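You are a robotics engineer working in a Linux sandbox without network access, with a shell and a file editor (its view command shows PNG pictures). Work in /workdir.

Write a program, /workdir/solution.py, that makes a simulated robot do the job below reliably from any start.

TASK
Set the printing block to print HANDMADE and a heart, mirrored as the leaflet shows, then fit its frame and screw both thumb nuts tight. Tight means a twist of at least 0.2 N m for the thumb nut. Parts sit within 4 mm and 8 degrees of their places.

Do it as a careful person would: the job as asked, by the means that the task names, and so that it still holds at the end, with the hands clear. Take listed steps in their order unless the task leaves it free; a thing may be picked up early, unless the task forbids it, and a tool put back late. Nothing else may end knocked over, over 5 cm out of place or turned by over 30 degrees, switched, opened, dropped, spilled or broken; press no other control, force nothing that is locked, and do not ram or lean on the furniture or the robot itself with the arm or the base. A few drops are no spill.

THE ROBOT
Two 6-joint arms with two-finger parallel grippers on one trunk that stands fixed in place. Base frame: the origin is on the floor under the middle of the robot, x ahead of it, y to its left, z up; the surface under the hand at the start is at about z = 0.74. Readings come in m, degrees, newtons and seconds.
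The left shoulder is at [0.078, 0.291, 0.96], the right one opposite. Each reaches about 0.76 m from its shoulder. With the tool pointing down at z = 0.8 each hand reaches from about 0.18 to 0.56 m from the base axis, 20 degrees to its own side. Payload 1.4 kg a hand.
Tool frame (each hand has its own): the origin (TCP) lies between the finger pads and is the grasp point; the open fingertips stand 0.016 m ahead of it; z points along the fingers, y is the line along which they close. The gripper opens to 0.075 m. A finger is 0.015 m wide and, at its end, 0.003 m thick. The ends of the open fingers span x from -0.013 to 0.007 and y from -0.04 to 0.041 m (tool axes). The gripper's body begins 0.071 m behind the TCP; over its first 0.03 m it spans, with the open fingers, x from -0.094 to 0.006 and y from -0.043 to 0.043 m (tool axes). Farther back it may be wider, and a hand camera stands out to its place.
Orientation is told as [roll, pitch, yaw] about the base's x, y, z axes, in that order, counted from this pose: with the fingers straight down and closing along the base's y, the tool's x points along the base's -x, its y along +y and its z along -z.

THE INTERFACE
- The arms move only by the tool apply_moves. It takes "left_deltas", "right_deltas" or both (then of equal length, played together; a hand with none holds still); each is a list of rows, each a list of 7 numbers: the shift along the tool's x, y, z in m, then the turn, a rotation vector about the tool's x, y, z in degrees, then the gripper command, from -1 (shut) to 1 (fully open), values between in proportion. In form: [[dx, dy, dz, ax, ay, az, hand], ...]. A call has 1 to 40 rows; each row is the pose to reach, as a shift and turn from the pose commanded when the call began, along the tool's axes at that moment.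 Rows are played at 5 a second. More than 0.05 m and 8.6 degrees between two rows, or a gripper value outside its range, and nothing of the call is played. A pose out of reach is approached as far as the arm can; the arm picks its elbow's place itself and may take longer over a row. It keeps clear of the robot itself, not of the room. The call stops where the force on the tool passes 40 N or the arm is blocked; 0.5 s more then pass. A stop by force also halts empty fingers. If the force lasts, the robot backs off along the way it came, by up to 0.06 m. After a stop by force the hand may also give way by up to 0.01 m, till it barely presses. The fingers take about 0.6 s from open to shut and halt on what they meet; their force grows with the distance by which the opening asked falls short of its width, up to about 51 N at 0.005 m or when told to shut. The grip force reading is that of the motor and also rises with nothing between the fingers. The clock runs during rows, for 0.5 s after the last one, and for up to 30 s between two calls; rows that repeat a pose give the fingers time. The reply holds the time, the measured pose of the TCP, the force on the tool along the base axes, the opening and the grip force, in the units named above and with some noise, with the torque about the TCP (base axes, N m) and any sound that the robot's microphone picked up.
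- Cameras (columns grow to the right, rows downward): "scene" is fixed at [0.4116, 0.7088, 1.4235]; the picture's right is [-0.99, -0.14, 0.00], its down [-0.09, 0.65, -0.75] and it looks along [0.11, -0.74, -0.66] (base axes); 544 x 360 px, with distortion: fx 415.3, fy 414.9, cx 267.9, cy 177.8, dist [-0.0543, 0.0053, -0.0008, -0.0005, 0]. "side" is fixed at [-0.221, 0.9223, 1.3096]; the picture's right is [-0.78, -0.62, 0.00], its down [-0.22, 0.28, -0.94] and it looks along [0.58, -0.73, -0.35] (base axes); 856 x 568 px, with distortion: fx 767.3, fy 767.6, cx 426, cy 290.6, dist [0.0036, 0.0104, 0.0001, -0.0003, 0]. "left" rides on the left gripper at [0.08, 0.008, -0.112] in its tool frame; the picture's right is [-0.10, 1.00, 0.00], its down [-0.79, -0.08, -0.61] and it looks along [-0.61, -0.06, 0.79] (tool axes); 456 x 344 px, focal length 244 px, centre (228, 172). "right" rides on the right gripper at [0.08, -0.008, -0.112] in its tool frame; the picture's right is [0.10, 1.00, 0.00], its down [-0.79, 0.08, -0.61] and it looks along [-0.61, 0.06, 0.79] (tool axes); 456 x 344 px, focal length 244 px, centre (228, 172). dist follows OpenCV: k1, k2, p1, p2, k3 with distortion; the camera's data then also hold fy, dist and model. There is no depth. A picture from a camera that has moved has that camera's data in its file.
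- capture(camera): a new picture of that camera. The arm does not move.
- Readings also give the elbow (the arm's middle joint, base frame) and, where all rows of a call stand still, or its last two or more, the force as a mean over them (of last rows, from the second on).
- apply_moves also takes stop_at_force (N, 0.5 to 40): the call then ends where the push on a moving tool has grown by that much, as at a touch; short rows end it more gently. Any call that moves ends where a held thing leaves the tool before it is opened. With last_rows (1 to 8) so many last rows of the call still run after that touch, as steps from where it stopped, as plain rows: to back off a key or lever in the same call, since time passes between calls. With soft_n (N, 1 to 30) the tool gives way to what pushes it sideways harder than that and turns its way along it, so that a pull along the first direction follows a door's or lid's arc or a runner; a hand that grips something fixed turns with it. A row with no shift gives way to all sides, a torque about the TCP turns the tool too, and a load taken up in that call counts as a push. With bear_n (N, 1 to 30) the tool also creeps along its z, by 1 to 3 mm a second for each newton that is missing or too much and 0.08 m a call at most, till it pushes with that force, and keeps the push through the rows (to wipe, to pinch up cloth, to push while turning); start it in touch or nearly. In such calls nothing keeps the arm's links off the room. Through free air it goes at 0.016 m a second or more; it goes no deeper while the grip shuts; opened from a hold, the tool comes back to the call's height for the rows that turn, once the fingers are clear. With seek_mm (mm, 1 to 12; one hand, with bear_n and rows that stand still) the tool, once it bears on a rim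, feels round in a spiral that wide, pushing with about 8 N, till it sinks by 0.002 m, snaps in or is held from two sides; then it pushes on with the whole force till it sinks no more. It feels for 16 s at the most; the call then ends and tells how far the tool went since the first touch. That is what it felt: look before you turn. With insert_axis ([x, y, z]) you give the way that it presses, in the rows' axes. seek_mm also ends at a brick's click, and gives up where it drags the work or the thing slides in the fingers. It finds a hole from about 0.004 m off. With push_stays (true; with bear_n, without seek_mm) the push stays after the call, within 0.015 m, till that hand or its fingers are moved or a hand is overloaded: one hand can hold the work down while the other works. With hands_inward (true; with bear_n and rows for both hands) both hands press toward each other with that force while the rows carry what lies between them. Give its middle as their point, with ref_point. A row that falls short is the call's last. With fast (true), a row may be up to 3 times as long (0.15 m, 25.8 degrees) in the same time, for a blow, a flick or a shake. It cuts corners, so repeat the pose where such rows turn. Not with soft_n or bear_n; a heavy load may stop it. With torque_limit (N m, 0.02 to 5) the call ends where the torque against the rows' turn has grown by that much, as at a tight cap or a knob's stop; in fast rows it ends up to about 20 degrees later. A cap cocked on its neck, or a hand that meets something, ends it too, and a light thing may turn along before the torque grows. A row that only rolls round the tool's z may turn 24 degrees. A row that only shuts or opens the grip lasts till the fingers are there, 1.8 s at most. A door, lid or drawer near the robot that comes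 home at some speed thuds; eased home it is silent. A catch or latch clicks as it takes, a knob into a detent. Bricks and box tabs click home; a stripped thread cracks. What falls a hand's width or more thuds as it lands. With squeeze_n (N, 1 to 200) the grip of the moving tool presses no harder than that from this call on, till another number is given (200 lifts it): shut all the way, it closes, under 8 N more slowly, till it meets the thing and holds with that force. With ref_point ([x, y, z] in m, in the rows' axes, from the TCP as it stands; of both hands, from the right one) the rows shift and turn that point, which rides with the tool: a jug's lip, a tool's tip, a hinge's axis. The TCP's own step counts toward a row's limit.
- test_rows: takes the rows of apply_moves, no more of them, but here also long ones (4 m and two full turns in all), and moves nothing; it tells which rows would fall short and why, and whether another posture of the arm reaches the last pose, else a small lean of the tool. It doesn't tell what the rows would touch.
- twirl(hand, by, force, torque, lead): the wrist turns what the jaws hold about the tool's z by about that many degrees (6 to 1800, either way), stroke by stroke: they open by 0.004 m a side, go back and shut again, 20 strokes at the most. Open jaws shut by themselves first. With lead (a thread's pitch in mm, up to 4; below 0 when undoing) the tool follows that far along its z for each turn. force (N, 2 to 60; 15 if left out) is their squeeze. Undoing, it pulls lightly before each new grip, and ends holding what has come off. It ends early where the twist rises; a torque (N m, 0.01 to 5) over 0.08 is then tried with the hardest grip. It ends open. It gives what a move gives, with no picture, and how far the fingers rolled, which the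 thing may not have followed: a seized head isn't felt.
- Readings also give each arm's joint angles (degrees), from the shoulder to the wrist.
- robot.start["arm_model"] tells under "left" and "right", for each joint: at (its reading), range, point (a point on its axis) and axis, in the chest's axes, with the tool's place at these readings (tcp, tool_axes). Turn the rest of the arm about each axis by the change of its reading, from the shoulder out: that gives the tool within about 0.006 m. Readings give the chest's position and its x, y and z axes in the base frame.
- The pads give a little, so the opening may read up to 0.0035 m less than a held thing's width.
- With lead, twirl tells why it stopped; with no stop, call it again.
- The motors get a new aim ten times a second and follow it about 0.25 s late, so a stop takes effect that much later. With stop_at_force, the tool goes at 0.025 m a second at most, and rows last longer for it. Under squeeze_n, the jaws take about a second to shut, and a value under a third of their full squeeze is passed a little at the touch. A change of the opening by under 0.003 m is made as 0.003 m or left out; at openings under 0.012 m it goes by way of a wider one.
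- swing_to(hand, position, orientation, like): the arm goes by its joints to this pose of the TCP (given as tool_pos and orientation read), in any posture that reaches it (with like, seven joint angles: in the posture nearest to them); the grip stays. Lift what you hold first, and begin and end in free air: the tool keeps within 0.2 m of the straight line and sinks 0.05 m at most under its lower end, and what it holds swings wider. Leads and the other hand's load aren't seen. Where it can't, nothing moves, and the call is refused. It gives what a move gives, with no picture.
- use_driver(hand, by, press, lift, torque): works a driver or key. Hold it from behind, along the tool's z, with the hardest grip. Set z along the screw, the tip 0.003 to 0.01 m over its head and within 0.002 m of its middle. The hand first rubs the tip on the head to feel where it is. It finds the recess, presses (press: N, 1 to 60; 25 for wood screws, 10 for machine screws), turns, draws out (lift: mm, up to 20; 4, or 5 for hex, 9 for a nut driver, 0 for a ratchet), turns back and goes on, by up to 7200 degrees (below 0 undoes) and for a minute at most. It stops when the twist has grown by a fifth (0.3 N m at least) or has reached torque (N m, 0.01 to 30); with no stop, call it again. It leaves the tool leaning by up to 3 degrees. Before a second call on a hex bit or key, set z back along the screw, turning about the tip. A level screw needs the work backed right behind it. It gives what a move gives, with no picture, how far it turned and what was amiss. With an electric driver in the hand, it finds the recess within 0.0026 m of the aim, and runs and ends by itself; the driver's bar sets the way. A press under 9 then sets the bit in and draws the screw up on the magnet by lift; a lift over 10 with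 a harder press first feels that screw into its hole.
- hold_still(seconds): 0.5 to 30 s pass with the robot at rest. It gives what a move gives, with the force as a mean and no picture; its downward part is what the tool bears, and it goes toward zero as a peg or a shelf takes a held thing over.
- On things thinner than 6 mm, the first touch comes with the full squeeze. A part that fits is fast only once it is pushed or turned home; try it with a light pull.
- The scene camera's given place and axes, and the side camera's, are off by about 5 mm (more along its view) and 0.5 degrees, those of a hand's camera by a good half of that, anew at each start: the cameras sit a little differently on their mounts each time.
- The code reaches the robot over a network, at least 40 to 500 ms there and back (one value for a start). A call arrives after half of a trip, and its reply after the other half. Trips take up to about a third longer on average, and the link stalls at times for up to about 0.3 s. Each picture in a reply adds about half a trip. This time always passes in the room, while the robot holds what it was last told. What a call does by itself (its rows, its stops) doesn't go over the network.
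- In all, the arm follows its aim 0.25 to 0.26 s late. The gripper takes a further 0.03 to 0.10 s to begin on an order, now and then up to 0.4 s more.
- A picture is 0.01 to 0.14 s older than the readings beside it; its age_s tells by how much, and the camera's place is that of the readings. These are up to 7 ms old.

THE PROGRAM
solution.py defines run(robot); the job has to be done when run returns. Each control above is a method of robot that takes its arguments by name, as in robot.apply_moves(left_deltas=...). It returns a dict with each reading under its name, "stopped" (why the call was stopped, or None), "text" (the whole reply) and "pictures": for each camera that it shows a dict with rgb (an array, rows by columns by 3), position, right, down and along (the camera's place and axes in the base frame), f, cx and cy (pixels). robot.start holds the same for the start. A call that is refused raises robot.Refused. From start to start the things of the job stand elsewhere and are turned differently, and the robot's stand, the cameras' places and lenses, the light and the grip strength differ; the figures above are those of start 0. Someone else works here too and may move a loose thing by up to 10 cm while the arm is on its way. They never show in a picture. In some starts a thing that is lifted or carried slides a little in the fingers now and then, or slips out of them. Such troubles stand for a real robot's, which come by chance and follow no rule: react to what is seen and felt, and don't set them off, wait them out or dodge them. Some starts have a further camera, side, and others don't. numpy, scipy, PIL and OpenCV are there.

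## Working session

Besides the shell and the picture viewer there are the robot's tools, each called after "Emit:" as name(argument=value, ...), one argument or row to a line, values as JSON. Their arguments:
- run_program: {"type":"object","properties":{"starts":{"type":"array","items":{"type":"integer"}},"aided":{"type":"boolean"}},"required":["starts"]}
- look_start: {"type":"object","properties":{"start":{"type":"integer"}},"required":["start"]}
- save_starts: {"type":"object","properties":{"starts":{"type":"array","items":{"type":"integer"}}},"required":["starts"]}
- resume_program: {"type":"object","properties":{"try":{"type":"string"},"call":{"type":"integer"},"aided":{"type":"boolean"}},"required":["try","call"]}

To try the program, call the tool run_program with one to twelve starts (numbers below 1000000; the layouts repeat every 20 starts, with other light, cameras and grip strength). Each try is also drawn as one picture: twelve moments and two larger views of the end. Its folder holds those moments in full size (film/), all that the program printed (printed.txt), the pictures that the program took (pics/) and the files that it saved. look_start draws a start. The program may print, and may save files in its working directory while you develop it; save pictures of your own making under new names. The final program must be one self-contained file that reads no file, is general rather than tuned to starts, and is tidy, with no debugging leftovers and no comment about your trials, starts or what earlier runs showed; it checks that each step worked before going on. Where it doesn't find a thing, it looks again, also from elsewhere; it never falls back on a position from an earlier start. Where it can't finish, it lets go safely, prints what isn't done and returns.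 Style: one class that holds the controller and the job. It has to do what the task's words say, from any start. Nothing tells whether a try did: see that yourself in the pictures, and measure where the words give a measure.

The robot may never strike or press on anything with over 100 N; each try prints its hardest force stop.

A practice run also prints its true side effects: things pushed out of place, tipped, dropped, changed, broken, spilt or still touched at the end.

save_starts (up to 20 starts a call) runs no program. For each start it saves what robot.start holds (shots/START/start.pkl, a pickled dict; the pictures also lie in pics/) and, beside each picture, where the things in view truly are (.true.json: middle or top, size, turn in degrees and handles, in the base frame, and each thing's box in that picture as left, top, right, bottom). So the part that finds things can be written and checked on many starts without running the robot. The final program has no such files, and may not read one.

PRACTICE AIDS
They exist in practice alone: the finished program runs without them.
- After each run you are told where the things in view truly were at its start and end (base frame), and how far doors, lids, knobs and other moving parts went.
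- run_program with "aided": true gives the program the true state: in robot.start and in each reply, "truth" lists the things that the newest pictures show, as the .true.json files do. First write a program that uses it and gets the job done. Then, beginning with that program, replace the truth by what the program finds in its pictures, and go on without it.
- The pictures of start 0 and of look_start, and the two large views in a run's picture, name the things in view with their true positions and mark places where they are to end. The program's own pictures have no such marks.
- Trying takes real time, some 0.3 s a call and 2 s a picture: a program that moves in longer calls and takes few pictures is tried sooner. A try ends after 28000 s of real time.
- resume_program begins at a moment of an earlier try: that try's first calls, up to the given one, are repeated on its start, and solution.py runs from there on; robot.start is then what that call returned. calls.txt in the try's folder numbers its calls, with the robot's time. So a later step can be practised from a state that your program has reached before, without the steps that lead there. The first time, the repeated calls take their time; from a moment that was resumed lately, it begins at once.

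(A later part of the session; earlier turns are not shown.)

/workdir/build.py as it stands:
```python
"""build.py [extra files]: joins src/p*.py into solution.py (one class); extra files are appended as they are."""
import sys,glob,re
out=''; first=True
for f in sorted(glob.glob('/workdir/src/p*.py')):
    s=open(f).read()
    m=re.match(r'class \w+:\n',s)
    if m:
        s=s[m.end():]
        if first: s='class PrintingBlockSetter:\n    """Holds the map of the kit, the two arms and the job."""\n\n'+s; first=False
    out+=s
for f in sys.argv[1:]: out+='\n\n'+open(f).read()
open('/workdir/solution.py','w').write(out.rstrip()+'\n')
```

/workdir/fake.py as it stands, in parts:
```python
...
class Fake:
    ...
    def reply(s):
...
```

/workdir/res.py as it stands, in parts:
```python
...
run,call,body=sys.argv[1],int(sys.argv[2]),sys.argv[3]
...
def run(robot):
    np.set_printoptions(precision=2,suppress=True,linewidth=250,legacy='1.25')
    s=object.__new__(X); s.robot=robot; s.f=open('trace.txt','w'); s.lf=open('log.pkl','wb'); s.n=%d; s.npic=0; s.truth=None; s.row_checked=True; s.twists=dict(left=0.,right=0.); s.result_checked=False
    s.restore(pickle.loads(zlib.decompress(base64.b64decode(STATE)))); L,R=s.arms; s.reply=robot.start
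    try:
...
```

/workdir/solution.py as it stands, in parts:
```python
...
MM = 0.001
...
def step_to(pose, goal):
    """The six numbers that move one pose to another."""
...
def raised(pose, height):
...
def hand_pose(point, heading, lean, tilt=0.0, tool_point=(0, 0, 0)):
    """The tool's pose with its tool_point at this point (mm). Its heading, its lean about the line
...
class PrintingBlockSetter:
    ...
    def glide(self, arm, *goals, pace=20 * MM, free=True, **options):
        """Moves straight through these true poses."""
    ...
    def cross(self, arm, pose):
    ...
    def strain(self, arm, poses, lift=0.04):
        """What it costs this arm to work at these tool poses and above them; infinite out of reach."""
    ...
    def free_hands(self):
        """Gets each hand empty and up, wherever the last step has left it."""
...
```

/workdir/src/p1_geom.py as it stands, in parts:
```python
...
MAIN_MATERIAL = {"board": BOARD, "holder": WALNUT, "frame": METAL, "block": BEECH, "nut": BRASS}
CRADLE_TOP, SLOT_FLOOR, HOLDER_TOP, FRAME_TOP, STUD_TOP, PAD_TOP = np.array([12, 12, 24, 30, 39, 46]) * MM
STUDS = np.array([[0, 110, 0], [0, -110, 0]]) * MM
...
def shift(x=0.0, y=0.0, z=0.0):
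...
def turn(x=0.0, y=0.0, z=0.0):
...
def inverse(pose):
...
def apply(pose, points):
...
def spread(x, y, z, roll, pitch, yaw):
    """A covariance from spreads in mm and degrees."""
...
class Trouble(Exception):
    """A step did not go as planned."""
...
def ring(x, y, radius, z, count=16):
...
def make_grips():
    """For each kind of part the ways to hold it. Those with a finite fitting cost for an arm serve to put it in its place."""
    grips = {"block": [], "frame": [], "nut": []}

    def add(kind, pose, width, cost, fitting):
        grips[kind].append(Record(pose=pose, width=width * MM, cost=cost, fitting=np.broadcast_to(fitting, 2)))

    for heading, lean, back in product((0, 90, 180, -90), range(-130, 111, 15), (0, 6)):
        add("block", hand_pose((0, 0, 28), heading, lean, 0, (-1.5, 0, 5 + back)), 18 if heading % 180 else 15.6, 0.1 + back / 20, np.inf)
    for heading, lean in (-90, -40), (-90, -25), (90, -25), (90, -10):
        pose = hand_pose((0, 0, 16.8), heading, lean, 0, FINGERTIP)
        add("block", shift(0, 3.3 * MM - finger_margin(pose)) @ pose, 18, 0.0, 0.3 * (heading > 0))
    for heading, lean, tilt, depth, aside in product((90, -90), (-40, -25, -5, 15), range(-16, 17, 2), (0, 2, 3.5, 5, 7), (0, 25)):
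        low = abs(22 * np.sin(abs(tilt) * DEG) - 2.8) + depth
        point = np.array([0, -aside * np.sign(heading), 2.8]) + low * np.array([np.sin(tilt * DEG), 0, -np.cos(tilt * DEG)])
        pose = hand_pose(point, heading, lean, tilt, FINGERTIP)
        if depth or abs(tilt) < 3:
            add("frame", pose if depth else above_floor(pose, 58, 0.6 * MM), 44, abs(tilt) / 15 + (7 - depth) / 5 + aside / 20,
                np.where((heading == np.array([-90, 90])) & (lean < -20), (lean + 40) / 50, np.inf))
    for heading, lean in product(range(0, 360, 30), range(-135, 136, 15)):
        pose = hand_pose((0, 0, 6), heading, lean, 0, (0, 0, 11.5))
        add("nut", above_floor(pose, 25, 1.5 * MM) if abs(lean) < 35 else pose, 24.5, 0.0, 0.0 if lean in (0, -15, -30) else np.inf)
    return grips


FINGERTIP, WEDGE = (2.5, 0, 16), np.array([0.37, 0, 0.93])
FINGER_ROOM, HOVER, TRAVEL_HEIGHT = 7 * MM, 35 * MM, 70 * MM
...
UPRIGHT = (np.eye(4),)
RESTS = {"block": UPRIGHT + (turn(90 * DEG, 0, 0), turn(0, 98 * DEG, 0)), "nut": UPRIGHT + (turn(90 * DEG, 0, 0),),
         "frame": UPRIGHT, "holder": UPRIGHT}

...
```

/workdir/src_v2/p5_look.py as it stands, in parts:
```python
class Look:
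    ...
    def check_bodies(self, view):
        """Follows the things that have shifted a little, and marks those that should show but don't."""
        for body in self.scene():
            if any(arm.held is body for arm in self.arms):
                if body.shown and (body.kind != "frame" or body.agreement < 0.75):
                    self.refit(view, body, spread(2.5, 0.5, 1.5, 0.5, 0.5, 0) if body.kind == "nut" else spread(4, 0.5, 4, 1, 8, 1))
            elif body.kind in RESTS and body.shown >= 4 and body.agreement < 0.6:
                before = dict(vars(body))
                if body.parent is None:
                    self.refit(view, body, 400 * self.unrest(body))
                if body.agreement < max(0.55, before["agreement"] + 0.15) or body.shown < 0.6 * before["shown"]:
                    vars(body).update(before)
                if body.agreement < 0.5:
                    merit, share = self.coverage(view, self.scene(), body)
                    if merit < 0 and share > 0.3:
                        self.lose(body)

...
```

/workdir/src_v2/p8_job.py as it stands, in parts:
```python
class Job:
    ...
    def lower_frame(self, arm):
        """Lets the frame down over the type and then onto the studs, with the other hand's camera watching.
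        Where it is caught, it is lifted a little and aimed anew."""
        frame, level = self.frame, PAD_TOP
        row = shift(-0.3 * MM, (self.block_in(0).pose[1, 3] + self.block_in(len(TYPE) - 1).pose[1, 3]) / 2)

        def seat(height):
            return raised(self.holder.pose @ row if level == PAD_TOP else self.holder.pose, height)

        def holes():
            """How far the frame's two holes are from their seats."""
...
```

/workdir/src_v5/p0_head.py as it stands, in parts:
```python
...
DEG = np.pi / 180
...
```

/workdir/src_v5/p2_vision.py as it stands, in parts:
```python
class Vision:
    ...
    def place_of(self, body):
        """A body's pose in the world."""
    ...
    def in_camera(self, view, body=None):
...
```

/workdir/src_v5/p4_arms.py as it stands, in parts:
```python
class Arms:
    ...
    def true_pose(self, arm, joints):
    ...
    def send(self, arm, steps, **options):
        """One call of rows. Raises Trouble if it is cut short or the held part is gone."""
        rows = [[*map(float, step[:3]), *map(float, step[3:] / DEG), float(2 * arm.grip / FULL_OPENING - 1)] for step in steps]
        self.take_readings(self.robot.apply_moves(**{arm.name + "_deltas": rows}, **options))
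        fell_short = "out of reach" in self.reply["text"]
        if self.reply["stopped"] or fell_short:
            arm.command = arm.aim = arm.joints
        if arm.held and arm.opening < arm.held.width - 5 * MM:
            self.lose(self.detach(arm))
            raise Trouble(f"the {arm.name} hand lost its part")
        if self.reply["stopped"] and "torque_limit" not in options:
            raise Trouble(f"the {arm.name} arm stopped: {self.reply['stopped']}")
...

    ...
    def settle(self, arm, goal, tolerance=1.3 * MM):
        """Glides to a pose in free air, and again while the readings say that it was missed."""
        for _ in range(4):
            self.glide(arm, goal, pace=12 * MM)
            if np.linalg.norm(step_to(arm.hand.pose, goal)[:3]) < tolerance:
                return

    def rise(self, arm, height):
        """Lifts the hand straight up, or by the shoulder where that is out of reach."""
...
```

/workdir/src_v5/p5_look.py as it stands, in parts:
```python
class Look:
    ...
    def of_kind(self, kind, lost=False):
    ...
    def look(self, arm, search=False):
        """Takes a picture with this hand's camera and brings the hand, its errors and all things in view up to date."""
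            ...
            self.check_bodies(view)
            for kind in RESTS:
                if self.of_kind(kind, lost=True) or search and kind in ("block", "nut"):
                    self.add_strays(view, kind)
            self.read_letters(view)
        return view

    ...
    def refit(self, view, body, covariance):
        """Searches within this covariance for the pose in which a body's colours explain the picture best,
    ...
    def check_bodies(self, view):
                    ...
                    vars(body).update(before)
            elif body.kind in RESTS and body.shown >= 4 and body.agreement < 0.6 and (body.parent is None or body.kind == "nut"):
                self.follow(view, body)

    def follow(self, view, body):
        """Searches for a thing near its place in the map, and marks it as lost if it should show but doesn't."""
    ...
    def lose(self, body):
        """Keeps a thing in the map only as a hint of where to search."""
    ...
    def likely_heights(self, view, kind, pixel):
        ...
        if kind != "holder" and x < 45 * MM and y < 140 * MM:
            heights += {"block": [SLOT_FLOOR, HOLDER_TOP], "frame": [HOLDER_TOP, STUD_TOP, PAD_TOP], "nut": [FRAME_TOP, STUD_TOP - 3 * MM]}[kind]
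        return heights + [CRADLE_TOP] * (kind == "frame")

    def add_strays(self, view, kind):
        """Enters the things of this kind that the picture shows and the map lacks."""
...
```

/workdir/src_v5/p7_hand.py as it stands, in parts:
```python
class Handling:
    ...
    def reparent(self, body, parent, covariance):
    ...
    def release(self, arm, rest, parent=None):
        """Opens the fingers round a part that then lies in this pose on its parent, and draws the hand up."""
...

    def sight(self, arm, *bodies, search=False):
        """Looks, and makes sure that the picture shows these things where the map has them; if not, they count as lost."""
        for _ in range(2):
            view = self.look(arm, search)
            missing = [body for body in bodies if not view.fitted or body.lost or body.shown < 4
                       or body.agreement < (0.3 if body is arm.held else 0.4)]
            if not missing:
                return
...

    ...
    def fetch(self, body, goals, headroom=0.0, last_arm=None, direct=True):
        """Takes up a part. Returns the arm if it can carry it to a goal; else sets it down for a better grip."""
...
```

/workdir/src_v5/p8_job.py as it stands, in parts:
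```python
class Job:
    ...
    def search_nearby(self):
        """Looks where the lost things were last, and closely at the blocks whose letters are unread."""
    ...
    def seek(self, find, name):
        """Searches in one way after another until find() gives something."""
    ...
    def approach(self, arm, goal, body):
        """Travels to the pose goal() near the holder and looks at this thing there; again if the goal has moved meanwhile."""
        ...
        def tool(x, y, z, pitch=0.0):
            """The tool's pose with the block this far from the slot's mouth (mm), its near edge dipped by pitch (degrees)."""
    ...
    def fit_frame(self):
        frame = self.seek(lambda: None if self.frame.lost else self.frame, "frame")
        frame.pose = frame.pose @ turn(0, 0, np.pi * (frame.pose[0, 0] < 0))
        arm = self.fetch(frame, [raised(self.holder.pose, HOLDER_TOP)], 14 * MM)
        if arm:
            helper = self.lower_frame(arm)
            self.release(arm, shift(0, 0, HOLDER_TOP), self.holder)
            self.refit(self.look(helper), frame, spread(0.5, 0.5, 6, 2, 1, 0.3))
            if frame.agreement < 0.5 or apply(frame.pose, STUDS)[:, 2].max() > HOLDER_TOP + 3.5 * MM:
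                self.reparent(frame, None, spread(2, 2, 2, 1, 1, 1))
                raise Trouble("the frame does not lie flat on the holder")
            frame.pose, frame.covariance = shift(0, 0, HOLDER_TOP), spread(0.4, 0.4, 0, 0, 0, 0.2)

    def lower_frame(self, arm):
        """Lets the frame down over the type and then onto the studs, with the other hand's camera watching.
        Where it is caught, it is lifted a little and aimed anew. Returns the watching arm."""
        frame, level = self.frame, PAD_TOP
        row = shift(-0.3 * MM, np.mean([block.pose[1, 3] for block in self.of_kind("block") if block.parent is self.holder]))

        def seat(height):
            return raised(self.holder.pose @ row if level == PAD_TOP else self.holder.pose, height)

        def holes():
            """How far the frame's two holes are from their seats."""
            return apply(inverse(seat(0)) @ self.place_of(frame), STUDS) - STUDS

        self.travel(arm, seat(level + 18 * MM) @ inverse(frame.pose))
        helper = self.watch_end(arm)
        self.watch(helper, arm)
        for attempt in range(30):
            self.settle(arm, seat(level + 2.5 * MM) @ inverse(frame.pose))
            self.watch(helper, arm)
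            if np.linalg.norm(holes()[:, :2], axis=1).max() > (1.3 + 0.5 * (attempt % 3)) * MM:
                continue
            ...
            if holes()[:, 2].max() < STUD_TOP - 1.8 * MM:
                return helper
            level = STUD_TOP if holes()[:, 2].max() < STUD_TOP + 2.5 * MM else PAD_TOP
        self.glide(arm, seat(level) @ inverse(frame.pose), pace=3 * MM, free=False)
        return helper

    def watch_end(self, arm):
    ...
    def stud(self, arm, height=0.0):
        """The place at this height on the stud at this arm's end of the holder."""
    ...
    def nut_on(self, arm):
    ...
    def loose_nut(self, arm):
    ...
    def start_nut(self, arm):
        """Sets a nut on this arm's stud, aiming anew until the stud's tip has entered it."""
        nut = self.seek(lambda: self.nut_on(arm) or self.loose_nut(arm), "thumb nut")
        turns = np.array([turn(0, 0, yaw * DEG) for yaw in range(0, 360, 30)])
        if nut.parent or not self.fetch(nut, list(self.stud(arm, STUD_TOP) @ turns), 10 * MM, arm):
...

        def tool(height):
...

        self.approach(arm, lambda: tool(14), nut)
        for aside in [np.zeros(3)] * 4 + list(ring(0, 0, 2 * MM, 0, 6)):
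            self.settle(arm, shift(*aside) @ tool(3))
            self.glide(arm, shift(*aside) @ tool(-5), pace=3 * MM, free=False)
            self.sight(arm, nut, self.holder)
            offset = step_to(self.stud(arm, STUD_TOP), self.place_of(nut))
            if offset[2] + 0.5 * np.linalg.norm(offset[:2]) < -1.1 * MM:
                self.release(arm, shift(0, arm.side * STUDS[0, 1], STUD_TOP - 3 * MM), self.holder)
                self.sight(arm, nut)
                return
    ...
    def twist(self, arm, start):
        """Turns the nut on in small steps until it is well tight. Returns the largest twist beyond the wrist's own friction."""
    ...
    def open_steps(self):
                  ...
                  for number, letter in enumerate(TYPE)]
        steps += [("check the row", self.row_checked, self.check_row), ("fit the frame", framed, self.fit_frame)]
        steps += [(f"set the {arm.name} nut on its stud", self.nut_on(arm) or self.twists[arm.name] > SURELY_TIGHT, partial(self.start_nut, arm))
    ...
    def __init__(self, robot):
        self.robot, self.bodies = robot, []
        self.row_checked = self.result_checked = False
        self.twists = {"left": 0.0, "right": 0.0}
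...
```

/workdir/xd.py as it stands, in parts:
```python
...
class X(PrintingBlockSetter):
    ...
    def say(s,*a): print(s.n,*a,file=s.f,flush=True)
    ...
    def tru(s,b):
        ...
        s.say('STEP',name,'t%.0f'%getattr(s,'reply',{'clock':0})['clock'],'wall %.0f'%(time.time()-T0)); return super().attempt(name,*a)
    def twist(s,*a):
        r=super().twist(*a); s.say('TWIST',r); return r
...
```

```bash
cd /workdir && awk '/PLAN frame/{f=1} f' runs/029_start26/trace.txt | head -30 | cut -c1-200
```

```text
261 PLAN frame None left psi -96 slant 43 tilt 16 cost 2.07 None 0.3s
262   move l 29 t664 miss [-0.4  0.9  1.5  0.2 -0.   0.1] open 57.6 F [-0. -0.  2.] Tz 0.03  
263 look 73 l True 129 1.0 inn [-1.6 -0.2  0.1  0.2  0.  -0. ] 0.4s  
264   move l 6 t667 miss [-1.9  0.2 -0.8  0.1  0.2  0. ] open 57.6 F [-2. -0.  2.] Tz 0.02  
265   move l 2 t668 miss [-1.2 -1.   0.7 -0.3  0.4 -0.1] open 57.6 F [-11.   3.   4.] Tz -0.02  
266   move l 2 t670 miss [-0.2 -1.2  0.5 -0.8  0.1 -0.1] open 42.9 F [-13.   4.   3.] Tz -0.01  
267   move l 6 t672 miss [-3.4  0.4 -4.3 -0.1  1.2 -0. ] open 42.9 F [ 1. -1. -4.] Tz -0.01  
268 look 74 l True 127 0.94 inn [-0.2  0.2 -0.4  0.   0.   0.1] 0.1s ('held', 65, 0.75, array([ 0.5,  0.1,  0.5,  0.3,  0.2, -0. ])) 
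269   move l 25 t678 miss [-2.6  1.7 -3.7  0.5  0.7  0.5] open 42.9 F [-0.  1.  0.] Tz -0.06  
270   move r 22 t684 miss [ 3.6 -0.3 -1.1 -0.1 -0.1 -0. ] open 75.0 F [-1. -1.  2.] Tz 0.05  
271 look 75 l True 123 0.77 inn [-0.4 -0.  -0.6  0.1  0.1  0. ] 0.5s ('held', 57, 0.52, array([ 0.1, -0. , -0. , -0.2,  0.1,  0.1])) [('frame', None, 57, 0.52, False)]
272 look 76 r True 141 0.77 inn [-0.6  0.  -0.6 -0.1  0.2  0. ] 1.9s  [('holder', None, 57, 0.42, False)]
272 WATCH [-2.8  0.9 60.   0.6  0.6  0.5] -> [-3.5 -1.  59.8  1.3 -0.3  1. ] 54 0.96 ('true', array([-3.99, -2.02, 62.  ]), 1, -90.0)
273   move l 3 t689 miss [ 0.5  1.7 -0.8  0.7 -0.3  0.3] open 42.9 F [-4.  0.  1.] Tz 0.11  
274   move l 2 t690 miss [ 2.1  0.   0.1 -0.  -0.2 -0. ] open 42.9 F [-6.  1.  0.] Tz 0.04  
275   move l 2 t691 miss [ 1.3 -0.8  0.5 -0.  -0.2 -0.1] open 42.9 F [ 2. -1.  1.] Tz 0.02  
276   move l 2 t693 miss [-1.1  0.2 -1.8  0.1  0.2 -0.1] open 42.9 F [ 3. -1. -1.] Tz 0.05  
277 look 77 l True 113 0.73 inn [-0.1  0.4 -0.1  0.  -0.1  0.1] 0.6s ('held', 57, 0.51, array([ 0.5, -0.2,  0.2,  0.6, -0.7,  0. ])) [('frame', None, 57, 0.51, False), ('nut', None, 16, 0.58, False)]
278 look 78 r True 141 0.79 inn [ 0.6  0.4  0.8  0.1 -0.1 -0. ] 1.3s  [('holder', None, 49, 0.31, False)]
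279 look 79 r True 141 0.79 inn [-0.1  0.1  0.1 -0.   0.   0. ] 1.3s  [('holder', None, 49, 0.44, False)]
279 WATCH [-1.4 -1.  46.8  0.1  0.1 -0.1] -> [-0.7 -0.4 46.2 -0.3  0.4 -0.4] 62 0.95 ('true', array([-0.99, -1.01, 49.  ]), 1, -91.0)
280   move l 2 t699 miss [-0.9 -0.6  0.5 -0.2  0.3  0.1] open 42.9 F [ 6. -0. -4.] Tz -0.03  
281 look 80 l True 118 0.74 inn [-0.9  0.2 -0.1  0.1 -0.   0. ] 0.6s ('held', 58, 0.5, array([-0.2, -1. , -0.1,  0. , -0.1, -0. ])) [('frame', None, 58, 0.5, False), ('nut', None, 17, 0.58, False)]
282 look 81 r True 137 0.78 inn [ 0.  0.  0.  0. -0. -0.] 1.3s  [('holder', None, 49, 0.44, False), ('block', 'H', 10, 0.0, False)]
282 WATCH [-1.2 -1.9 49.1 -0.2  0.3  0.1] -> [-2.1 -1.8 49.5 -0.2  0.3  0.1] 57 0.96 ('true', array([-1.98, -2.01, 52.  ]), 1, -91.0)
283   move l 2 t703 miss [-1.9  1.5 -0.9 -0.   0.4  0.2] open 42.9 F [-5.  2.  0.] Tz -0.03  
284   move l 2 t704 miss [-0.  -0.1  0.1 -0.2  0.2  0.3] open 42.9 F [-5.  2. -0.] Tz -0.03  
285 look 82 l True 114 0.75 inn [ 0.3 -0.8  0.5 -0.1 -0.  -0. ] 0.5s ('held', 58, 0.51, array([ 0.4, -1. ,  0. ,  0.1, -0.1, -0. ])) [('frame', None, 58, 0.51, False)]
286 look 83 r True 141 0.78 inn [ 0.   0.1  0.1 -0.   0.   0. ] 1.2s  [('holder', None, 49, 0.45, False)]
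286 WATCH [-0.3 -1.3 48.7 -0.2  0.1  0.3] -> [ 0.3 -2.5 49.1 -0.1  0.2  0.1] 62 0.96 ('true', array([ 0.02, -3.  , 52.  ]), 1, -91.0)
```

```bash
cd /workdir && cat > tmp/b_settle.py <<'E'
arm=R
s.free_hands()
rng=np.random.default_rng(1)
res={0:[],1:[],2:[]}
def miss(goal): return step_to(goal,arm.hand.pose)[:3]*1e3
for k in range(45):
    mode=k%3
    goal=hand_pose((380+rng.uniform(0,120),rng.uniform(-200,-50),110),rng.choice([0,90,-30]),-25)
    if not np.isfinite(s.strain(arm,goal[None])[0]): continue
    s.cross(arm,raised(goal,20*MM))
    n=0
    for it in range(4 if mode<2 else 1):
        n+=1
        if mode==1 and it: s.glide(arm,raised(goal,5*MM),goal,pace=12*MM)
        else: s.glide(arm,goal,pace=12*MM)
        if np.linalg.norm(miss(goal))<1.3: break
    a=miss(goal)
    low=raised(goal,-8*MM); s.glide(arm,low,pace=3*MM,free=False)
    b=miss(low); res[mode].append(np.r_[n,a,b]); print(mode,n,a,b)
for m in res:
    r=np.array(res[m]); print('MODE',m,len(r),'n',r[:,0].mean(),'rms',np.sqrt((r[:,1:]**2).mean(0)),'mean',r[:,1:].mean(0))
E
grep -nE "STEP" runs/029_start14/trace.txt | head -4; python3 res.py 029_start14 $(grep -E "STEP set the H" runs/029_start14/trace.txt | head -1 | cut -d' ' -f1) tmp/b_settle.py && tail -c 300 solution.py
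```

```text
1:0 STEP find the kit t0 wall 0
2:0 STEP look over the board t0 wall 1
17:14 STEP set the H in place 1 t30 wall 34
33:28 STEP set the A in place 2 t62 wall 78
e=False)
            b=miss(low); res[mode].append(np.r_[n,a,b]); print(mode,n,a,b)
        for m in res:
            r=np.array(res[m]); print('MODE',m,len(r),'n',r[:,0].mean(),'rms',np.sqrt((r[:,1:]**2).mean(0)),'mean',r[:,1:].mean(0))

    except Trouble as t: print('TROUBLE',t)
    s.say('END')
```

```bash
cd /workdir && sed -i 's/range(45)/range(75)/; s/; print(mode,n,a,b)//' tmp/b_settle.py && python3 res.py 029_start14 14 tmp/b_settle.py
```

```text
(no output)
```

Emit:
resume_program(
  try="029_start14",
  call=14,
)

```text
start 14: the program ran to its end; ended at 626 s after 253 calls; force stops 0; side effects: none; picture: runs/030_start14/film.png
truly, at the start (base frame, m): type holder middle [0.471, 0.066, 0.768], turned -91.0 degrees; letter h block middle [0.546, -0.12, 0.766], turned -85.0 degrees; letter a block middle [0.487, 0.311, 0.766], turned -89.0 degrees; letter n block middle [0.555, 0.249, 0.766], turned -94.0 degrees; letter d block middle [0.415, 0.253, 0.766], turned -87.0 degrees; letter m block middle [0.476, -0.119, 0.766], turned -95.0 degrees; letter a block middle [0.475, -0.179, 0.766], turned -88.0 degrees; letter d block middle [0.545, -0.18, 0.766], turned 86.0 degrees; letter e block middle [0.406, -0.117, 0.766], turned 92.0 degrees; heart block middle [0.485, 0.251, 0.766], turned 89.0 degrees; locking frame middle [0.606, 0.063, 0.763], turned -91.0 degrees; thumb nut middle [0.399, 0.112, 0.754], turned -91.0 degrees; thumb nut middle [0.397, 0.024, 0.754], turned -91.0 degrees; letter t block middle [0.417, 0.313, 0.766], turned -97.0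 degrees; printing project board middle [0.516, 0.065, 0.751], turned -91.0 degrees; letter l block middle [0.557, 0.309, 0.766], turned -86.0 degrees
truly, at the end (base frame, m): type holder middle [0.471, 0.066, 0.768], turned -91.0 degrees; letter h block middle [0.546, -0.12, 0.766], turned -85.0 degrees; letter a block middle [0.487, 0.311, 0.766], turned -89.0 degrees; letter n block middle [0.555, 0.249, 0.766], turned -94.0 degrees; letter d block middle [0.415, 0.253, 0.766], turned -87.0 degrees; letter m block middle [0.476, -0.119, 0.766], turned -95.0 degrees; letter a block middle [0.475, -0.179, 0.766], turned -88.0 degrees; letter d block middle [0.545, -0.18, 0.766], turned 86.0 degrees; letter e block middle [0.406, -0.117, 0.766], turned 92.0 degrees; heart block middle [0.485, 0.251, 0.766], turned 89.0 degrees; locking frame middle [0.606, 0.063, 0.763], turned -91.0 degrees; thumb nut middle [0.399, 0.112, 0.754], turned -91.0 degrees; thumb nut middle [0.397, 0.024, 0.754], turned -91.0 degrees; letter k block middle [0.405, -0.177, 0.766], turned -91.0 degrees; printing project board middle [0.516, 0.065, 0.751], turned -91.0 degrees; letter t block middle [0.417, 0.313, 0.766], turned -97.0 degrees
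MODE 0 25 n 1.6 rms [0.56 0.48 0.94 0.48 0.56 0.98] mean [-0.01  0.01 -0.4   0.06  0.04  0.45]
MODE 1 25 n 1.52 rms [0.56 0.55 0.48 0.56 0.42 0.67] mean [-0.32 -0.06 -0.1   0.15  0.03 -0.17]
MODE 2 25 n 1.0 rms [0.7  0.38 0.78 0.47 0.57 0.58] mean [-0.24 -0.09 -0.29 -0.09  0.17 -0.15]
```

```bash
cd /workdir && python3 - <<'E'
import re
def sub(f,a,b):
    p='/workdir/src/'+f; s=open(p).read(); assert s.count(a)==1,(f,a,s.count(a)); open(p,'w').write(s.replace(a,b))
# settle
sub('p4_arms.py','''        """Glides to a pose in free air, and again while the readings say that it was missed."""
        for _ in range(4):
            self.glide(arm, goal, pace=12 * MM)
            if np.linalg.norm(step_to(arm.hand.pose, goal)[:3]) < tolerance:
                return
''','''        """Glides to a pose in free air, and anew from a little above while the readings say that it was missed."""
        self.glide(arm, goal, pace=12 * MM)
        for _ in range(2):
            if np.linalg.norm(step_to(arm.hand.pose, goal)[:3]) > tolerance:
                self.glide(arm, raised(goal, 5 * MM), goal, pace=12 * MM)
''')
sub('p4_arms.py','''if self.reply["stopped"] and "torque_limit" not in options:''','''if self.reply["stopped"] and not {"torque_limit", "stop_at_force"} & set(options):''')
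# stud nuts only from near
sub('p5_look.py','''            elif body.kind in RESTS and body.shown >= 4 and body.agreement < 0.6 and (body.parent is None or body.kind == "nut"):
                self.follow(view, body)
''','''            elif body.kind in RESTS and body.shown >= 4 and body.agreement < 0.6:
                if body.parent is None or body.kind == "nut" and np.linalg.norm(self.in_camera(view, body)[:3, 3]) < 0.19:
                    self.follow(view, body)
''')
sub('p5_look.py','''            for kind in RESTS:
                if self.of_kind(kind, lost=True) or search and kind in ("block", "nut"):
                    self.add_strays(view, kind)
''','''            for kind in RESTS:
                if (self.of_kind(kind, lost=True) or search and kind in ("block", "nut")) and (kind == "holder" or not self.holder.lost):
                    self.add_strays(view, kind)
''')
sub('p1_geom.py','''RESTS = {"block": UPRIGHT + (turn(90 * DEG, 0, 0), turn(0, 98 * DEG, 0)), "nut": UPRIGHT + (turn(90 * DEG, 0, 0),),
         "frame": UPRIGHT, "holder": UPRIGHT}''','''RESTS = {"holder": UPRIGHT, "frame": UPRIGHT, "block": UPRIGHT + (turn(90 * DEG, 0, 0), turn(0, 98 * DEG, 0)),
         "nut": UPRIGHT + (turn(90 * DEG, 0, 0),)}''')
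sub('p1_geom.py','(0, 2, 3.5, 5, 7), (0, 25)):','(0, 2, 3.5, 5, 7), (0, 20, 40)):')
sub('p1_geom.py','aside / 20,','aside / 50,')
# sight
sub('p7_hand.py','''    def sight(self, arm, *bodies, search=False):
        """Looks, and makes sure that the picture shows these things where the map has them; if not, they count as lost."""
        for _ in range(2):
            view = self.look(arm, search)
            missing = [body for body in bodies if not view.fitted or body.lost or body.shown < 4
                       or body.agreement < (0.3 if body is arm.held else 0.4)]
''','''    def sight(self, arm, *bodies, search=False):
        """Looks, and makes sure that the picture shows these things where the map has them; if not, they count as lost."""
        for _ in range(2):
            view = self.look(arm, search)
            missing = [body for body in bodies if not view.fitted or body.lost or body.shown < 4
                       or body.agreement < (0.25 if body is self.holder else 0.3 if body is arm.held else 0.4)]
''')
# nuts
sub('p8_job.py','''        nut = self.seek(lambda: self.nut_on(arm) or self.loose_nut(arm), "thumb nut")
''','''        if self.of_kind("nut", lost=True):
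            self.search_nearby()
        nut = self.seek(lambda: self.nut_on(arm) or self.loose_nut(arm), "thumb nut")
''')
sub('p8_job.py','''        for aside in [np.zeros(3)] * 4 + list(ring(0, 0, 2 * MM, 0, 6)):
            self.settle(arm, shift(*aside) @ tool(3))
            self.glide(arm, shift(*aside) @ tool(-5), pace=3 * MM, free=False)
            self.sight(arm, nut, self.holder)
            offset = step_to(self.stud(arm, STUD_TOP), self.place_of(nut))
            if offset[2] + 0.5 * np.linalg.norm(offset[:2]) < -1.1 * MM:
                self.release(arm, shift(0, arm.side * STUDS[0, 1], STUD_TOP - 3 * MM), self.holder)
''','''        for _ in range(6):
            self.settle(arm, tool(3))
            self.glide(arm, tool(-5), pace=3 * MM, free=False)
            self.sight(arm, nut, self.holder)
            seen, wanted = apply(inverse(arm.hand.pose @ arm.mount), [self.place_of(nut)[:3, 3], self.stud(arm, THREAD_TOP)[:3, 3]])
            if np.linalg.norm(seen * wanted[2] / seen[2] - wanted) < 1.3 * MM and abs(seen[2] - wanted[2]) < 4.5 * MM:
                self.release(arm, shift(0, arm.side * STUDS[0, 1], THREAD_TOP), self.holder)
''')
sub('p1_geom.py','CRADLE_TOP, SLOT_FLOOR, HOLDER_TOP, FRAME_TOP, STUD_TOP, PAD_TOP = np.array([12, 12, 24, 30, 39, 46]) * MM','CRADLE_TOP, SLOT_FLOOR, HOLDER_TOP, FRAME_TOP, THREAD_TOP, STUD_TOP, PAD_TOP = np.array([12, 12, 24, 30, 36, 39, 46]) * MM')
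sub('p5_look.py','"nut": [FRAME_TOP, STUD_TOP - 3 * MM]','"nut": [FRAME_TOP, THREAD_TOP]')
# frame
sub('p8_job.py','''        frame.pose = frame.pose @ turn(0, 0, np.pi * (frame.pose[0, 0] < 0))
        arm = self.fetch(frame, [raised(self.holder.pose, HOLDER_TOP)], 14 * MM)
        if arm:
            helper = self.lower_frame(arm)
            self.release(arm, shift(0, 0, HOLDER_TOP), self.holder)
            self.refit(self.look(helper), frame, spread(0.5, 0.5, 6, 2, 1, 0.3))
            if frame.agreement < 0.5 or apply(frame.pose, STUDS)[:, 2].max() > HOLDER_TOP + 3.5 * MM:
                self.reparent(frame, None, spread(2, 2, 2, 1, 1, 1))
                raise Trouble("the frame does not lie flat on the holder")
            frame.pose, frame.covariance = shift(0, 0, HOLDER_TOP), spread(0.4, 0.4, 0, 0, 0, 0.2)
''','''        frame.pose = frame.pose @ turn(0, 0, np.pi * (frame.pose[0, 0] < 0))
        holes = apply(inverse(self.holder.pose) @ frame.pose, STUDS) - STUDS
        if np.abs(holes[:, :2]).max() < 2 * MM and holes[:, 2].max() < FRAME_TOP:
            frame.pose, frame.parent = shift(0, 0, HOLDER_TOP), self.holder
        elif arm := self.fetch(frame, [raised(self.holder.pose, HOLDER_TOP)], 14 * MM):
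            self.lower_frame(arm)
            self.release(arm, shift(0, 0, HOLDER_TOP), self.holder)

    def press_frame(self):
        """Presses both ends of the frame down; if one stays high, the frame counts as loose again."""
        for _ in range(2):
            heights = [self.press_end(arm) for arm in self.arms]
            if np.abs(heights).max() < 3 * MM:
                self.frame.pose, self.frame.covariance = shift(0, 0, HOLDER_TOP), spread(0.4, 0.4, 0, 0, 0, 0.2)
                self.frame_pressed = True
                return
        self.frame.pose = shift(0, 0, HOLDER_TOP + np.mean(heights)) @ turn((heights[0] - heights[1]) / (180 * MM), 0, 0)
        self.reparent(self.frame, None, spread(2, 2, 2, 1, 1, 1))
        raise Trouble("the frame does not lie flat on the holder")

    def press_end(self, arm):
        """Presses this arm's end of the frame with the shut fingers. Returns how far above its seat that end lies."""
        poses = np.array([hand_pose((0, 90 * arm.side, FRAME_TOP / MM), heading, -20, 0, FINGERTIP) for heading in range(-60, 61, 30)])
        pose = poses[np.argmin(self.strain(arm, self.holder.pose @ poses))]
        arm.grip = 0
        self.approach(arm, lambda: self.holder.pose @ raised(pose, 25 * MM), self.holder)
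        self.glide(arm, self.holder.pose @ raised(pose, -9 * MM), pace=6 * MM, free=False, stop_at_force=22)
        height = step_to(self.holder.pose @ pose, arm.hand.pose)[2]
        self.rise(arm, HOVER)
        return height
''')
sub('p8_job.py','''        Where it is caught, it is lifted a little and aimed anew. Returns the watching arm."""''','''        Where it is caught, it is lifted a little and aimed anew."""''')
sub('p8_job.py','''                return helper
            level''','''                return
            level''')
sub('p8_job.py','''        self.glide(arm, seat(level) @ inverse(frame.pose), pace=3 * MM, free=False)
        return helper
''','''        raise Trouble("the frame did not go onto the studs")
''')
sub('p8_job.py','''("fit the frame", framed, self.fit_frame)]''','''("fit the frame", framed, self.fit_frame),
                  ("press the frame down", self.frame_pressed, self.press_frame)]''')
sub('p8_job.py','self.row_checked = self.result_checked = False','self.row_checked = self.frame_pressed = self.result_checked = False')
s=open('/workdir/res.py').read().replace('s.result_checked=False','s.result_checked=s.frame_pressed=False'); open('/workdir/res.py','w').write(s)
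s=open('/workdir/xd.py').read().replace("    def twist(s,*a):","    def press_end(s,arm):\n        r=super().press_end(arm); s.say('PRESS',arm.name,round(r*1e3,1),s.tru(s.frame)); return r\n    def twist(s,*a):"); open('/workdir/xd.py','w').write(s)
E
awk '/PLAN frame/{f=1} f' runs/029_start13/trace.txt | grep -E "WATCH|TROUBLE|STEP" | head -26 | cut -c1-150
```

```text
241 WATCH [-0.3 -0.5 61.3  0.9  0.1  0.7] -> [-0.4  1.6 61.3  1.  -0.1  0.6] 50 0.96 ('true', array([-1.  , -0.02, 64.  ]), 1, -91.0)
247 WATCH [ 0.9 -0.7 47.8  0.4 -0.   0.4] -> [ 0.2 -1.4 48.1  0.6 -0.   0.3] 63 0.96 ('true', array([-0.93, -3.02, 51.  ]), 0, -91.0)
250 WATCH [-1.4 -5.3 44.1 -1.3  0.4 -0.5] -> [-0.2 -4.3 46.2  1.6  0.2  0. ] 66 0.91 ('true', array([-0.85, -6.02, 48.  ]), 2, -91.0)
256 WATCH [ 0.1 -3.7 51.3 -0.8  0.  -0.3] -> [-0.6 -4.  50.2 -0.2 -0.2 -0.4] 63 0.9 ('true', array([-0.85, -6.02, 52.  ]), 1, -92.0)
260 WATCH [-0.3 -1.7 49.6 -0.2 -0.1 -0.3] -> [-0.8 -2.4 49.4 -0.1 -0.3 -0.2] 62 0.9 ('true', array([-0.9 , -4.02, 52.  ]), 1, -91.0)
263 WATCH [-0.6 -4.4 43.1 -1.1  0.3 -0.3] -> [ 1.5 -3.1 44.1  0.8  0.3  0. ] 67 0.82 ('true', array([ 0.1, -4. , 47. ]), 1, -91.0)
269 WATCH [ 0.2 -1.3 47.9  0.2 -0.1  0. ] -> [-1.  -0.9 46.4  0.9 -0.2  0.2] 66 0.93 ('true', array([-1.92, -3.05, 49.  ]), 1, -91.0)
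272 WATCH [-0.8 -2.8 41.9 -0.1  0.2 -0.2] -> [ 0.5 -2.6 42.9  2.   0.3  0.1] 64 0.89 ('true', array([ 0.12, -5.  , 45.  ]), 2, -91.0)
276 WATCH [-0.7 -2.  49.1 -0.1  0.3 -0.1] -> [-2.9 -5.  48.   0.5  0.4 -0.3] 57 0.54 ('true', array([-3.85, -6.1 , 51.  ]), 1, -92.0)
279 WATCH [-0.3 -1.8 48.5 -0.  -0.1 -0.4] -> [-0.3 -3.2 49.2  0.3 -0.1 -0.4] 61 0.98 ('true', array([-0.93, -3.02, 52.  ]), 0, -92.0)
282 WATCH [ 0.6 -4.6 42.7 -1.5 -0.4 -1. ] -> [ 1.8 -3.9 43.  -1.6 -0.4 -0.8] 66 0.95 ('true', array([ 1.07, -2.97, 46.  ]), 2, -92.0)
288 WATCH [-1.4 -0.5 47.7  0.4 -0.1 -0.2] -> [-2.9 -0.7 47.1  0.8 -0.  -0.3] 57 0.93 ('true', array([-3.  , -0.07, 49.  ]), 1, -92.0)
294 WATCH [-1.3 -2.6 49.2 -0.6  0.2  0. ] -> [-1.3 -2.3 48.5 -0.5  0.3  0.2] 61 0.99 ('true', array([-1.95, -2.05, 51.  ]), 1, -91.0)
297 WATCH [ 0.1 -2.  42.9 -0.1 -0.3 -0.2] -> [ 1.7 -2.4 44.3 -0.3 -0.4 -0.1] 65 0.9 ('true', array([ 1.05, -1.97, 47.  ]), 1, -91.0)
303 WATCH [-0.9  0.3 47.6  0.5 -0.1  0. ] -> [-2.4  0.1 47.2  0.8 -0.  -0.1] 59 0.96 ('true', array([-3.  , -0.08, 49.  ]), 1, -91.0)
307 WATCH [-0.7 -1.8 48.2 -0.5  0.3  0.1] -> [-1.  -2.  47.9 -0.4  0.4  0.2] 62 0.99 ('true', array([-0.95, -2.02, 50.  ]), 1, -91.0)
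310 WATCH [ 0.  -2.4 48.6 -0.4 -0.1 -0.3] -> [ 0.3 -2.4 48.8 -0.4 -0.1 -0.3] 62 0.97 ('true', array([ 0.05, -2.  , 51.  ]), 1, -92.0)
313 WATCH [ 0.7 -2.5 40.4 -0.8 -0.5 -0.1] -> [ 0.7 -3.2 40.7 -0.5 -0.4 -0.2] 62 0.87 ('true', array([ 0.08, -3.  , 43.  ]), 1, -91.0)
319 WATCH [ 0.6 -2.5 50.8 -0.4 -0.  -0. ] -> [ 0.8 -2.2 50.7 -0.5 -0.   0.1] 60 0.99 ('true', array([ 0.05, -2.  , 53.  ]), 1, -91.0)
322 WATCH [ 1.2 -3.1 42.7 -0.9 -0.2 -0.3] -> [ 2.2 -2.9 43.7 -1.  -0.2 -0.3] 66 0.94 ('true', array([ 1.05, -1.97, 46.  ]), 1, -91.0)
326 WATCH [-0.  -0.8 48.5  0.6  0.1  0.1] -> [-1.2 -0.1 46.8  1.   0.2  0.2] 61 0.96 ('true', array([-2.  , -0.05, 49.  ]), 1, -91.0)
329 WATCH [-0.5 -0.7 48.8  0.1  0.   0. ] -> [-0.2 -0.7 49.   0.1  0.   0.1] 61 0.98 ('true', array([-1.  , -0.03, 51.  ]), 0, -91.0)
332 WATCH [ 0.1 -0.1 37.1 -0.  -0.1 -0.1] -> [-0.5  0.  37.1  0.  -0.1 -0.1] 53 0.88 ('true', array([-1.  , -0.03, 39.  ]), 0, -91.0)
335 STEP set the left nut on its stud t682 wall 1075
357 STEP set the right nut on its stud t720 wall 1114
379 STEP clear the hands t758 wall 1156
```

```bash
cd /workdir && python3 - <<'E'
def sub(f,a,b):
    p='/workdir/src/'+f; s=open(p).read(); assert s.count(a)==1,(f,a,s.count(a)); open(p,'w').write(s.replace(a,b))
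sub('p4_arms.py','''        """Glides to a pose in free air, and anew from a little above while the readings say that it was missed."""
        self.glide(arm, goal, pace=12 * MM)
        for _ in range(2):
            if np.linalg.norm(step_to(arm.hand.pose, goal)[:3]) > tolerance:
                self.glide(arm, raised(goal, 5 * MM), goal, pace=12 * MM)
''','''        """Comes down to a pose in free air, and again while the readings say that it was missed."""
        for _ in range(3):
            above = [raised(goal, 4 * MM)] if self.true_pose(arm, arm.aim)[2, 3] < goal[2, 3] + 4 * MM else []
            self.glide(arm, *above, goal, pace=12 * MM)
            if np.linalg.norm(step_to(arm.hand.pose, goal)[:3]) < tolerance:
                return
''')
E
python3 build.py xd.py && sed -n 1,200p fake.py | grep -n "stop_at\|def \|torque" | head -20; (timeout 560 python3 fake.py 3 2>&1 | tail -8); grep -E "STEP|TROUBLE|PRESS" tmp/fake/trace.txt | tail -22
```

```text
8:    def __init__(s,n):
18:    def put(s,a,pose):
22:    def reply(s):
26:            r[h+'_opening']=a.opening; r[h+'_grip_force']=20*(a.held is not None); r[h+'_contact_force']=r[h+'_mean force']=[0,0,0]; r[h+'_ft_torque']=[0,0,0]
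28:    def jaw(s,a,w):
46:    def touch(s,a):
55:    def apply_moves(s,**kw):
68:    def hold_still(s,seconds): return s.reply()
69:    def capture(s,camera):
An attempt to find the holder failed: the holder is not found.
An attempt to find the holder failed: the holder is not found.
An attempt to find the holder failed: the holder is not found.
An attempt to find the holder failed: the holder is not found.
An attempt to find the holder failed: the holder is not found.
Not done: find the holder; fit the frame; press the frame down; set the left nut on its stud; set the right nut on its stud; screw the left nut tight; screw the right nut tight; check the finished block.
calls 558 pics 208 cpu 767
FAKE end 558 calls 209 pics 1099 s
375 TROUBLE the holder is not found
375 STEP find the holder t799 wall 271
394 TROUBLE the holder is not found
394 STEP find the holder t828 wall 291
409 STEP find the holder t854 wall 308
428 TROUBLE the holder is not found
428 STEP find the holder t886 wall 329
447 TROUBLE the holder is not found
447 STEP find the holder t916 wall 349
466 TROUBLE the holder is not found
466 STEP find the holder t946 wall 371
481 STEP find the holder t971 wall 389
500 TROUBLE the holder is not found
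500 STEP find the holder t1004 wall 411
519 TROUBLE the holder is not found
519 STEP find the holder t1033 wall 432
538 TROUBLE the holder is not found
538 STEP find the holder t1063 wall 454
557 TROUBLE the holder is not found
557 STEP clear the hands t1093 wall 475
557 STEP park an arm t1093 wall 475
557 STEP park an arm t1093 wall 475
```

```bash
cd /workdir && sed -n 26,90p fake.py; grep -E "STEP|TROUBLE|PRESS" tmp/fake/trace.txt | head -32 | tail -22; grep -nE "holder', None, [0-9]+, [0-9.]+, True" tmp/fake/trace.txt | head -2 | cut -c1-250
```

```text
            r[h+'_opening']=a.opening; r[h+'_grip_force']=20*(a.held is not None); r[h+'_contact_force']=r[h+'_mean force']=[0,0,0]; r[h+'_ft_torque']=[0,0,0]
        return r
    def jaw(s,a,w):
        if a.held is not None and w>a.opening+.001:
            b=a.held; P=s.V.place_of(b); b.parent=None; a.held=None; k=np.argmax(abs(P[2,:3])); up=P[:3,k]*np.sign(P[2,k]); c=np.cross(up,[0,0,1])
            P=moved(P,np.r_[0,0,0,c/max(np.linalg.norm(c),1e-9)*np.arccos(min(1,up[2]))]); l=apply(inverse(s.B[2].pose),P[:3,3]); on=abs(l[0])<.03 and abs(l[1])<.128
            z={'block':.012 if abs(l[0])<.002 else .024,'frame':.024,'nut':.037}[b.kind] if on else 0; dz=z-apply(P,b.shape.corners)[:,2].min()
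            print('FAKE release',b.kind,b.letter,'at',(l*1e3).round(1),'drop %.1f tilt %.1f'%(-dz*1e3,np.arccos(min(1,up[2]))/DEG)); b.pose=shift(0,0,dz)@P
        if a.held is None and w<a.opening:
            for b in s.B[3:]:
                P=inverse(a.hand.pose)@s.V.place_of(b); g=apply(inverse(P),grid([-.004,0,.004],np.linspace(-a.opening/2,a.opening/2,80),[3*MM,8*MM,13*MM]))
                hit=np.any([np.all(g@p.planes[:,:3].T+p.planes[:,3]<0,1) for p in b.shape.parts],0)
                if hit.sum()>20 and b.parent is None:
                    y=apply(P,g[hit])[:,1]
                    if np.ptp(y)>w:
                        if b.kind=='block':
                            k=np.argmax(abs(P[1,:3])); ax=P[:3,k]*np.sign(P[1,k]); P=moved(P,np.r_[0,0,0,np.cross(ax,[0,1,0])]); P=shift(0,-apply(P,[0,0,.024])[1])@P
                        else: P=shift(0,-(y.max()+y.min())/2)@P
                        b.pose=P; b.parent=a.hand; a.held=b; a.opening=np.ptp(y); break
        if a.held is None: a.opening=w
    def touch(s,a):
        for who in [a.hand]+([a.held] if a.held else []):
            pts=apply(s.V.place_of(who),np.vstack([who.shape.corners,who.shape.pieces.mean(1)]))
            d={'ground':pts[:,2].min()}
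            for b in s.B[1:]:
                if b is not a.held and np.linalg.norm(s.V.place_of(b)[:3,3]-a.hand.pose[:3,3])<.25:
                    g=apply(inverse(s.V.place_of(b)),pts); d[b.kind+str(b.letter)]=min((g@p.planes[:,:3].T+p.planes[:,3]).max(1).min() for p in b.shape.parts)
            for k,x in d.items():
                if x<-.0025 and s.worst.get((who.kind,k))!=s.calls: s.worst[who.kind,k]=s.calls; print('FAKE hit call',s.calls,a.name,who.kind,k,round(x*1e3,1))
    def apply_moves(s,**kw):
        s.calls+=1
        for h,a in s.arms.items():
            rows=kw.get(h+'_deltas')
            if rows:
                assert len(rows)<=40; last=np.eye(4)
                for r in rows:
                    T=moved(np.eye(4),np.r_[r[:3],np.array(r[3:6])*DEG]); d=step_to(last,T); last=T; assert -1<=r[6]<=1
                    assert np.linalg.norm(d[:3])<=.05 and np.linalg.norm(d[3:])<=8.6*DEG,('row too long',d)
                    q0=s.V.solve(a,a.cmd@T); q=np.clip(a.joints,q0-FRICTION,q0+FRICTION); s.put(a,s.V.forward(a,q)[0]); s.jaw(a,(r[6]+1)/2*.075); s.touch(a)
                a.cmd=a.cmd@T; s.t+=len(rows)*.2+.5; s.put(a,a.read)
        if s.hook: s.hook(s)
        return s.reply()
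    def hold_still(s,seconds): return s.reply()
    def capture(s,camera):
        s.pics+=1; s.calls+=s.pics>1; V=s.V; P=dict(s.start['pictures'][camera]); P.pop('dist',None)
        if camera in s.arms: a=s.arms[camera]; C=a.read@a.nominal_mount; v=V.make_view(P,a.hand,a.mount); P.update(position=(C[:3,3]+[0,0,.748]).round(4),right=C[:3,0],down=C[:3,1],along=C[:3,2])
        else: v=V.make_view(P,V.make_body('camera',V.camera_pose(P)@shift(.003,.002,.004)),np.eye(4))
        w,h=v.size; px=(grid(np.arange(w*2.),np.arange(h*2.)).reshape(h*2,w*2,2)-.5)/2; B=s.B+[a.hand for a in s.arms.values()]
        idx,face,mat,dep=V.cast(v,B,px); F=LOOKS[mat].copy(); F[...,0]+=np.where(np.isin(mat,(WALNUT,BEECH,METAL,BRASS)),((face*7)%5-2)*.13,0)
        for n,b in enumerate(B):
            m=(idx==n)&(mat==PAD)
            if b.kind=='block' and m.any():
                l=apply(inverse(V.in_camera(v,b)),V.rays(v,px[m])*dep[m][:,None])/MM; ink=glyph_image(b.letter)[(16-l[:,0]*2).astype(int).clip(0,31),(14-l[:,1]*2).astype(int).clip(0,27)]>.5
                F[m]=np.where(ink[:,None],LOOKS[RED if b.letter=='heart' else NAVY],F[m])
        F+=[4.8,-.04,.15]; g=F[...,0]-(F[...,1]-F[...,2])/3; rgb=np.maximum(np.exp(np.stack([g+F[...,1],g,g-F[...,2]],-1))-8,0).astype(np.float32)
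        P['rgb']=(cv2.GaussianBlur(cv2.resize(rgb**2.2,(w,h),interpolation=cv2.INTER_AREA),(0,0),.6)**(1/2.2)+s.rng.normal(size=(h,w,3))*1.5).clip(0,255).astype(np.uint8)
        cv2.imwrite(f'/workdir/tmp/fake/{s.pics:03d}_{camera}.png',P['rgb'][...,::-1]); return dict(pictures={camera:P},text='')
if __name__=='__main__':
    os.makedirs('/workdir/tmp/fake',exist_ok=True); os.chdir('/workdir/tmp/fake'); f=Fake(int(sys.argv[1]))
    if len(sys.argv)>2: exec(open('/workdir/'+sys.argv[2]).read())
    S['run'](f); print('FAKE end',f.calls,'calls',f.pics,'pics',round(f.t),'s')
141 STEP set the heart in place 9 t285 wall 122
157 STEP check the row t326 wall 134
159 STEP fit the frame t332 wall 137
184 STEP press the frame down t361 wall 154
189 PRESS left -9.0 
194 PRESS right -9.0 
199 PRESS left -8.9 
204 PRESS right -9.0 
204 TROUBLE the frame does not lie flat on the holder
204 STEP fit the frame t418 wall 157
204 STEP press the frame down t418 wall 157
209 PRESS left -9.0 
214 PRESS right -9.0 
219 PRESS left -9.0 
224 PRESS right -9.0 
224 TROUBLE the frame does not lie flat on the holder
224 STEP fit the frame t477 wall 161
224 STEP press the frame down t477 wall 161
229 PRESS left -9.0 
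234 PRESS right -9.0 
239 PRESS left -9.0 
244 PRESS right -8.9 
353:288 look 81 l True 263 0.52 inn [-0.3  0.  -0.1  0.   0.  -0. ] 3.5s  [('holder', None, 0, 0.0, True), ('frame', None, 142, 0.08, False)]
355:290 look 82 l True 119 0.64 inn [-1.3 -0.2  0.4 -0.1 -0.2 -0.2] 5.4s  [('holder', None, 0, 0.0, True), ('frame', None, 59, 0.44, False)]
```

```bash
cd /workdir && python3 - <<'E'
def sub(f,a,b):
    p='/workdir/src/'+f; s=open(p).read(); assert s.count(a)==1,(f,a,s.count(a)); open(p,'w').write(s.replace(a,b))
sub('p8_job.py','''        self.frame.pose = shift(0, 0, HOLDER_TOP + np.mean(heights)) @ turn((heights[0] - heights[1]) / (180 * MM), 0, 0)
        self.reparent(self.frame, None, spread(2, 2, 2, 1, 1, 1))
''','''        self.reparent(self.frame, None, None)
        self.lose(self.frame)
''')
sub('p8_job.py','if one stays high, the frame counts as loose again."""','if they are not felt at their seats, the frame has to be found anew."""')
E
python3 build.py xd.py && python3 -c "import solution"
```

```text
(no output)
```

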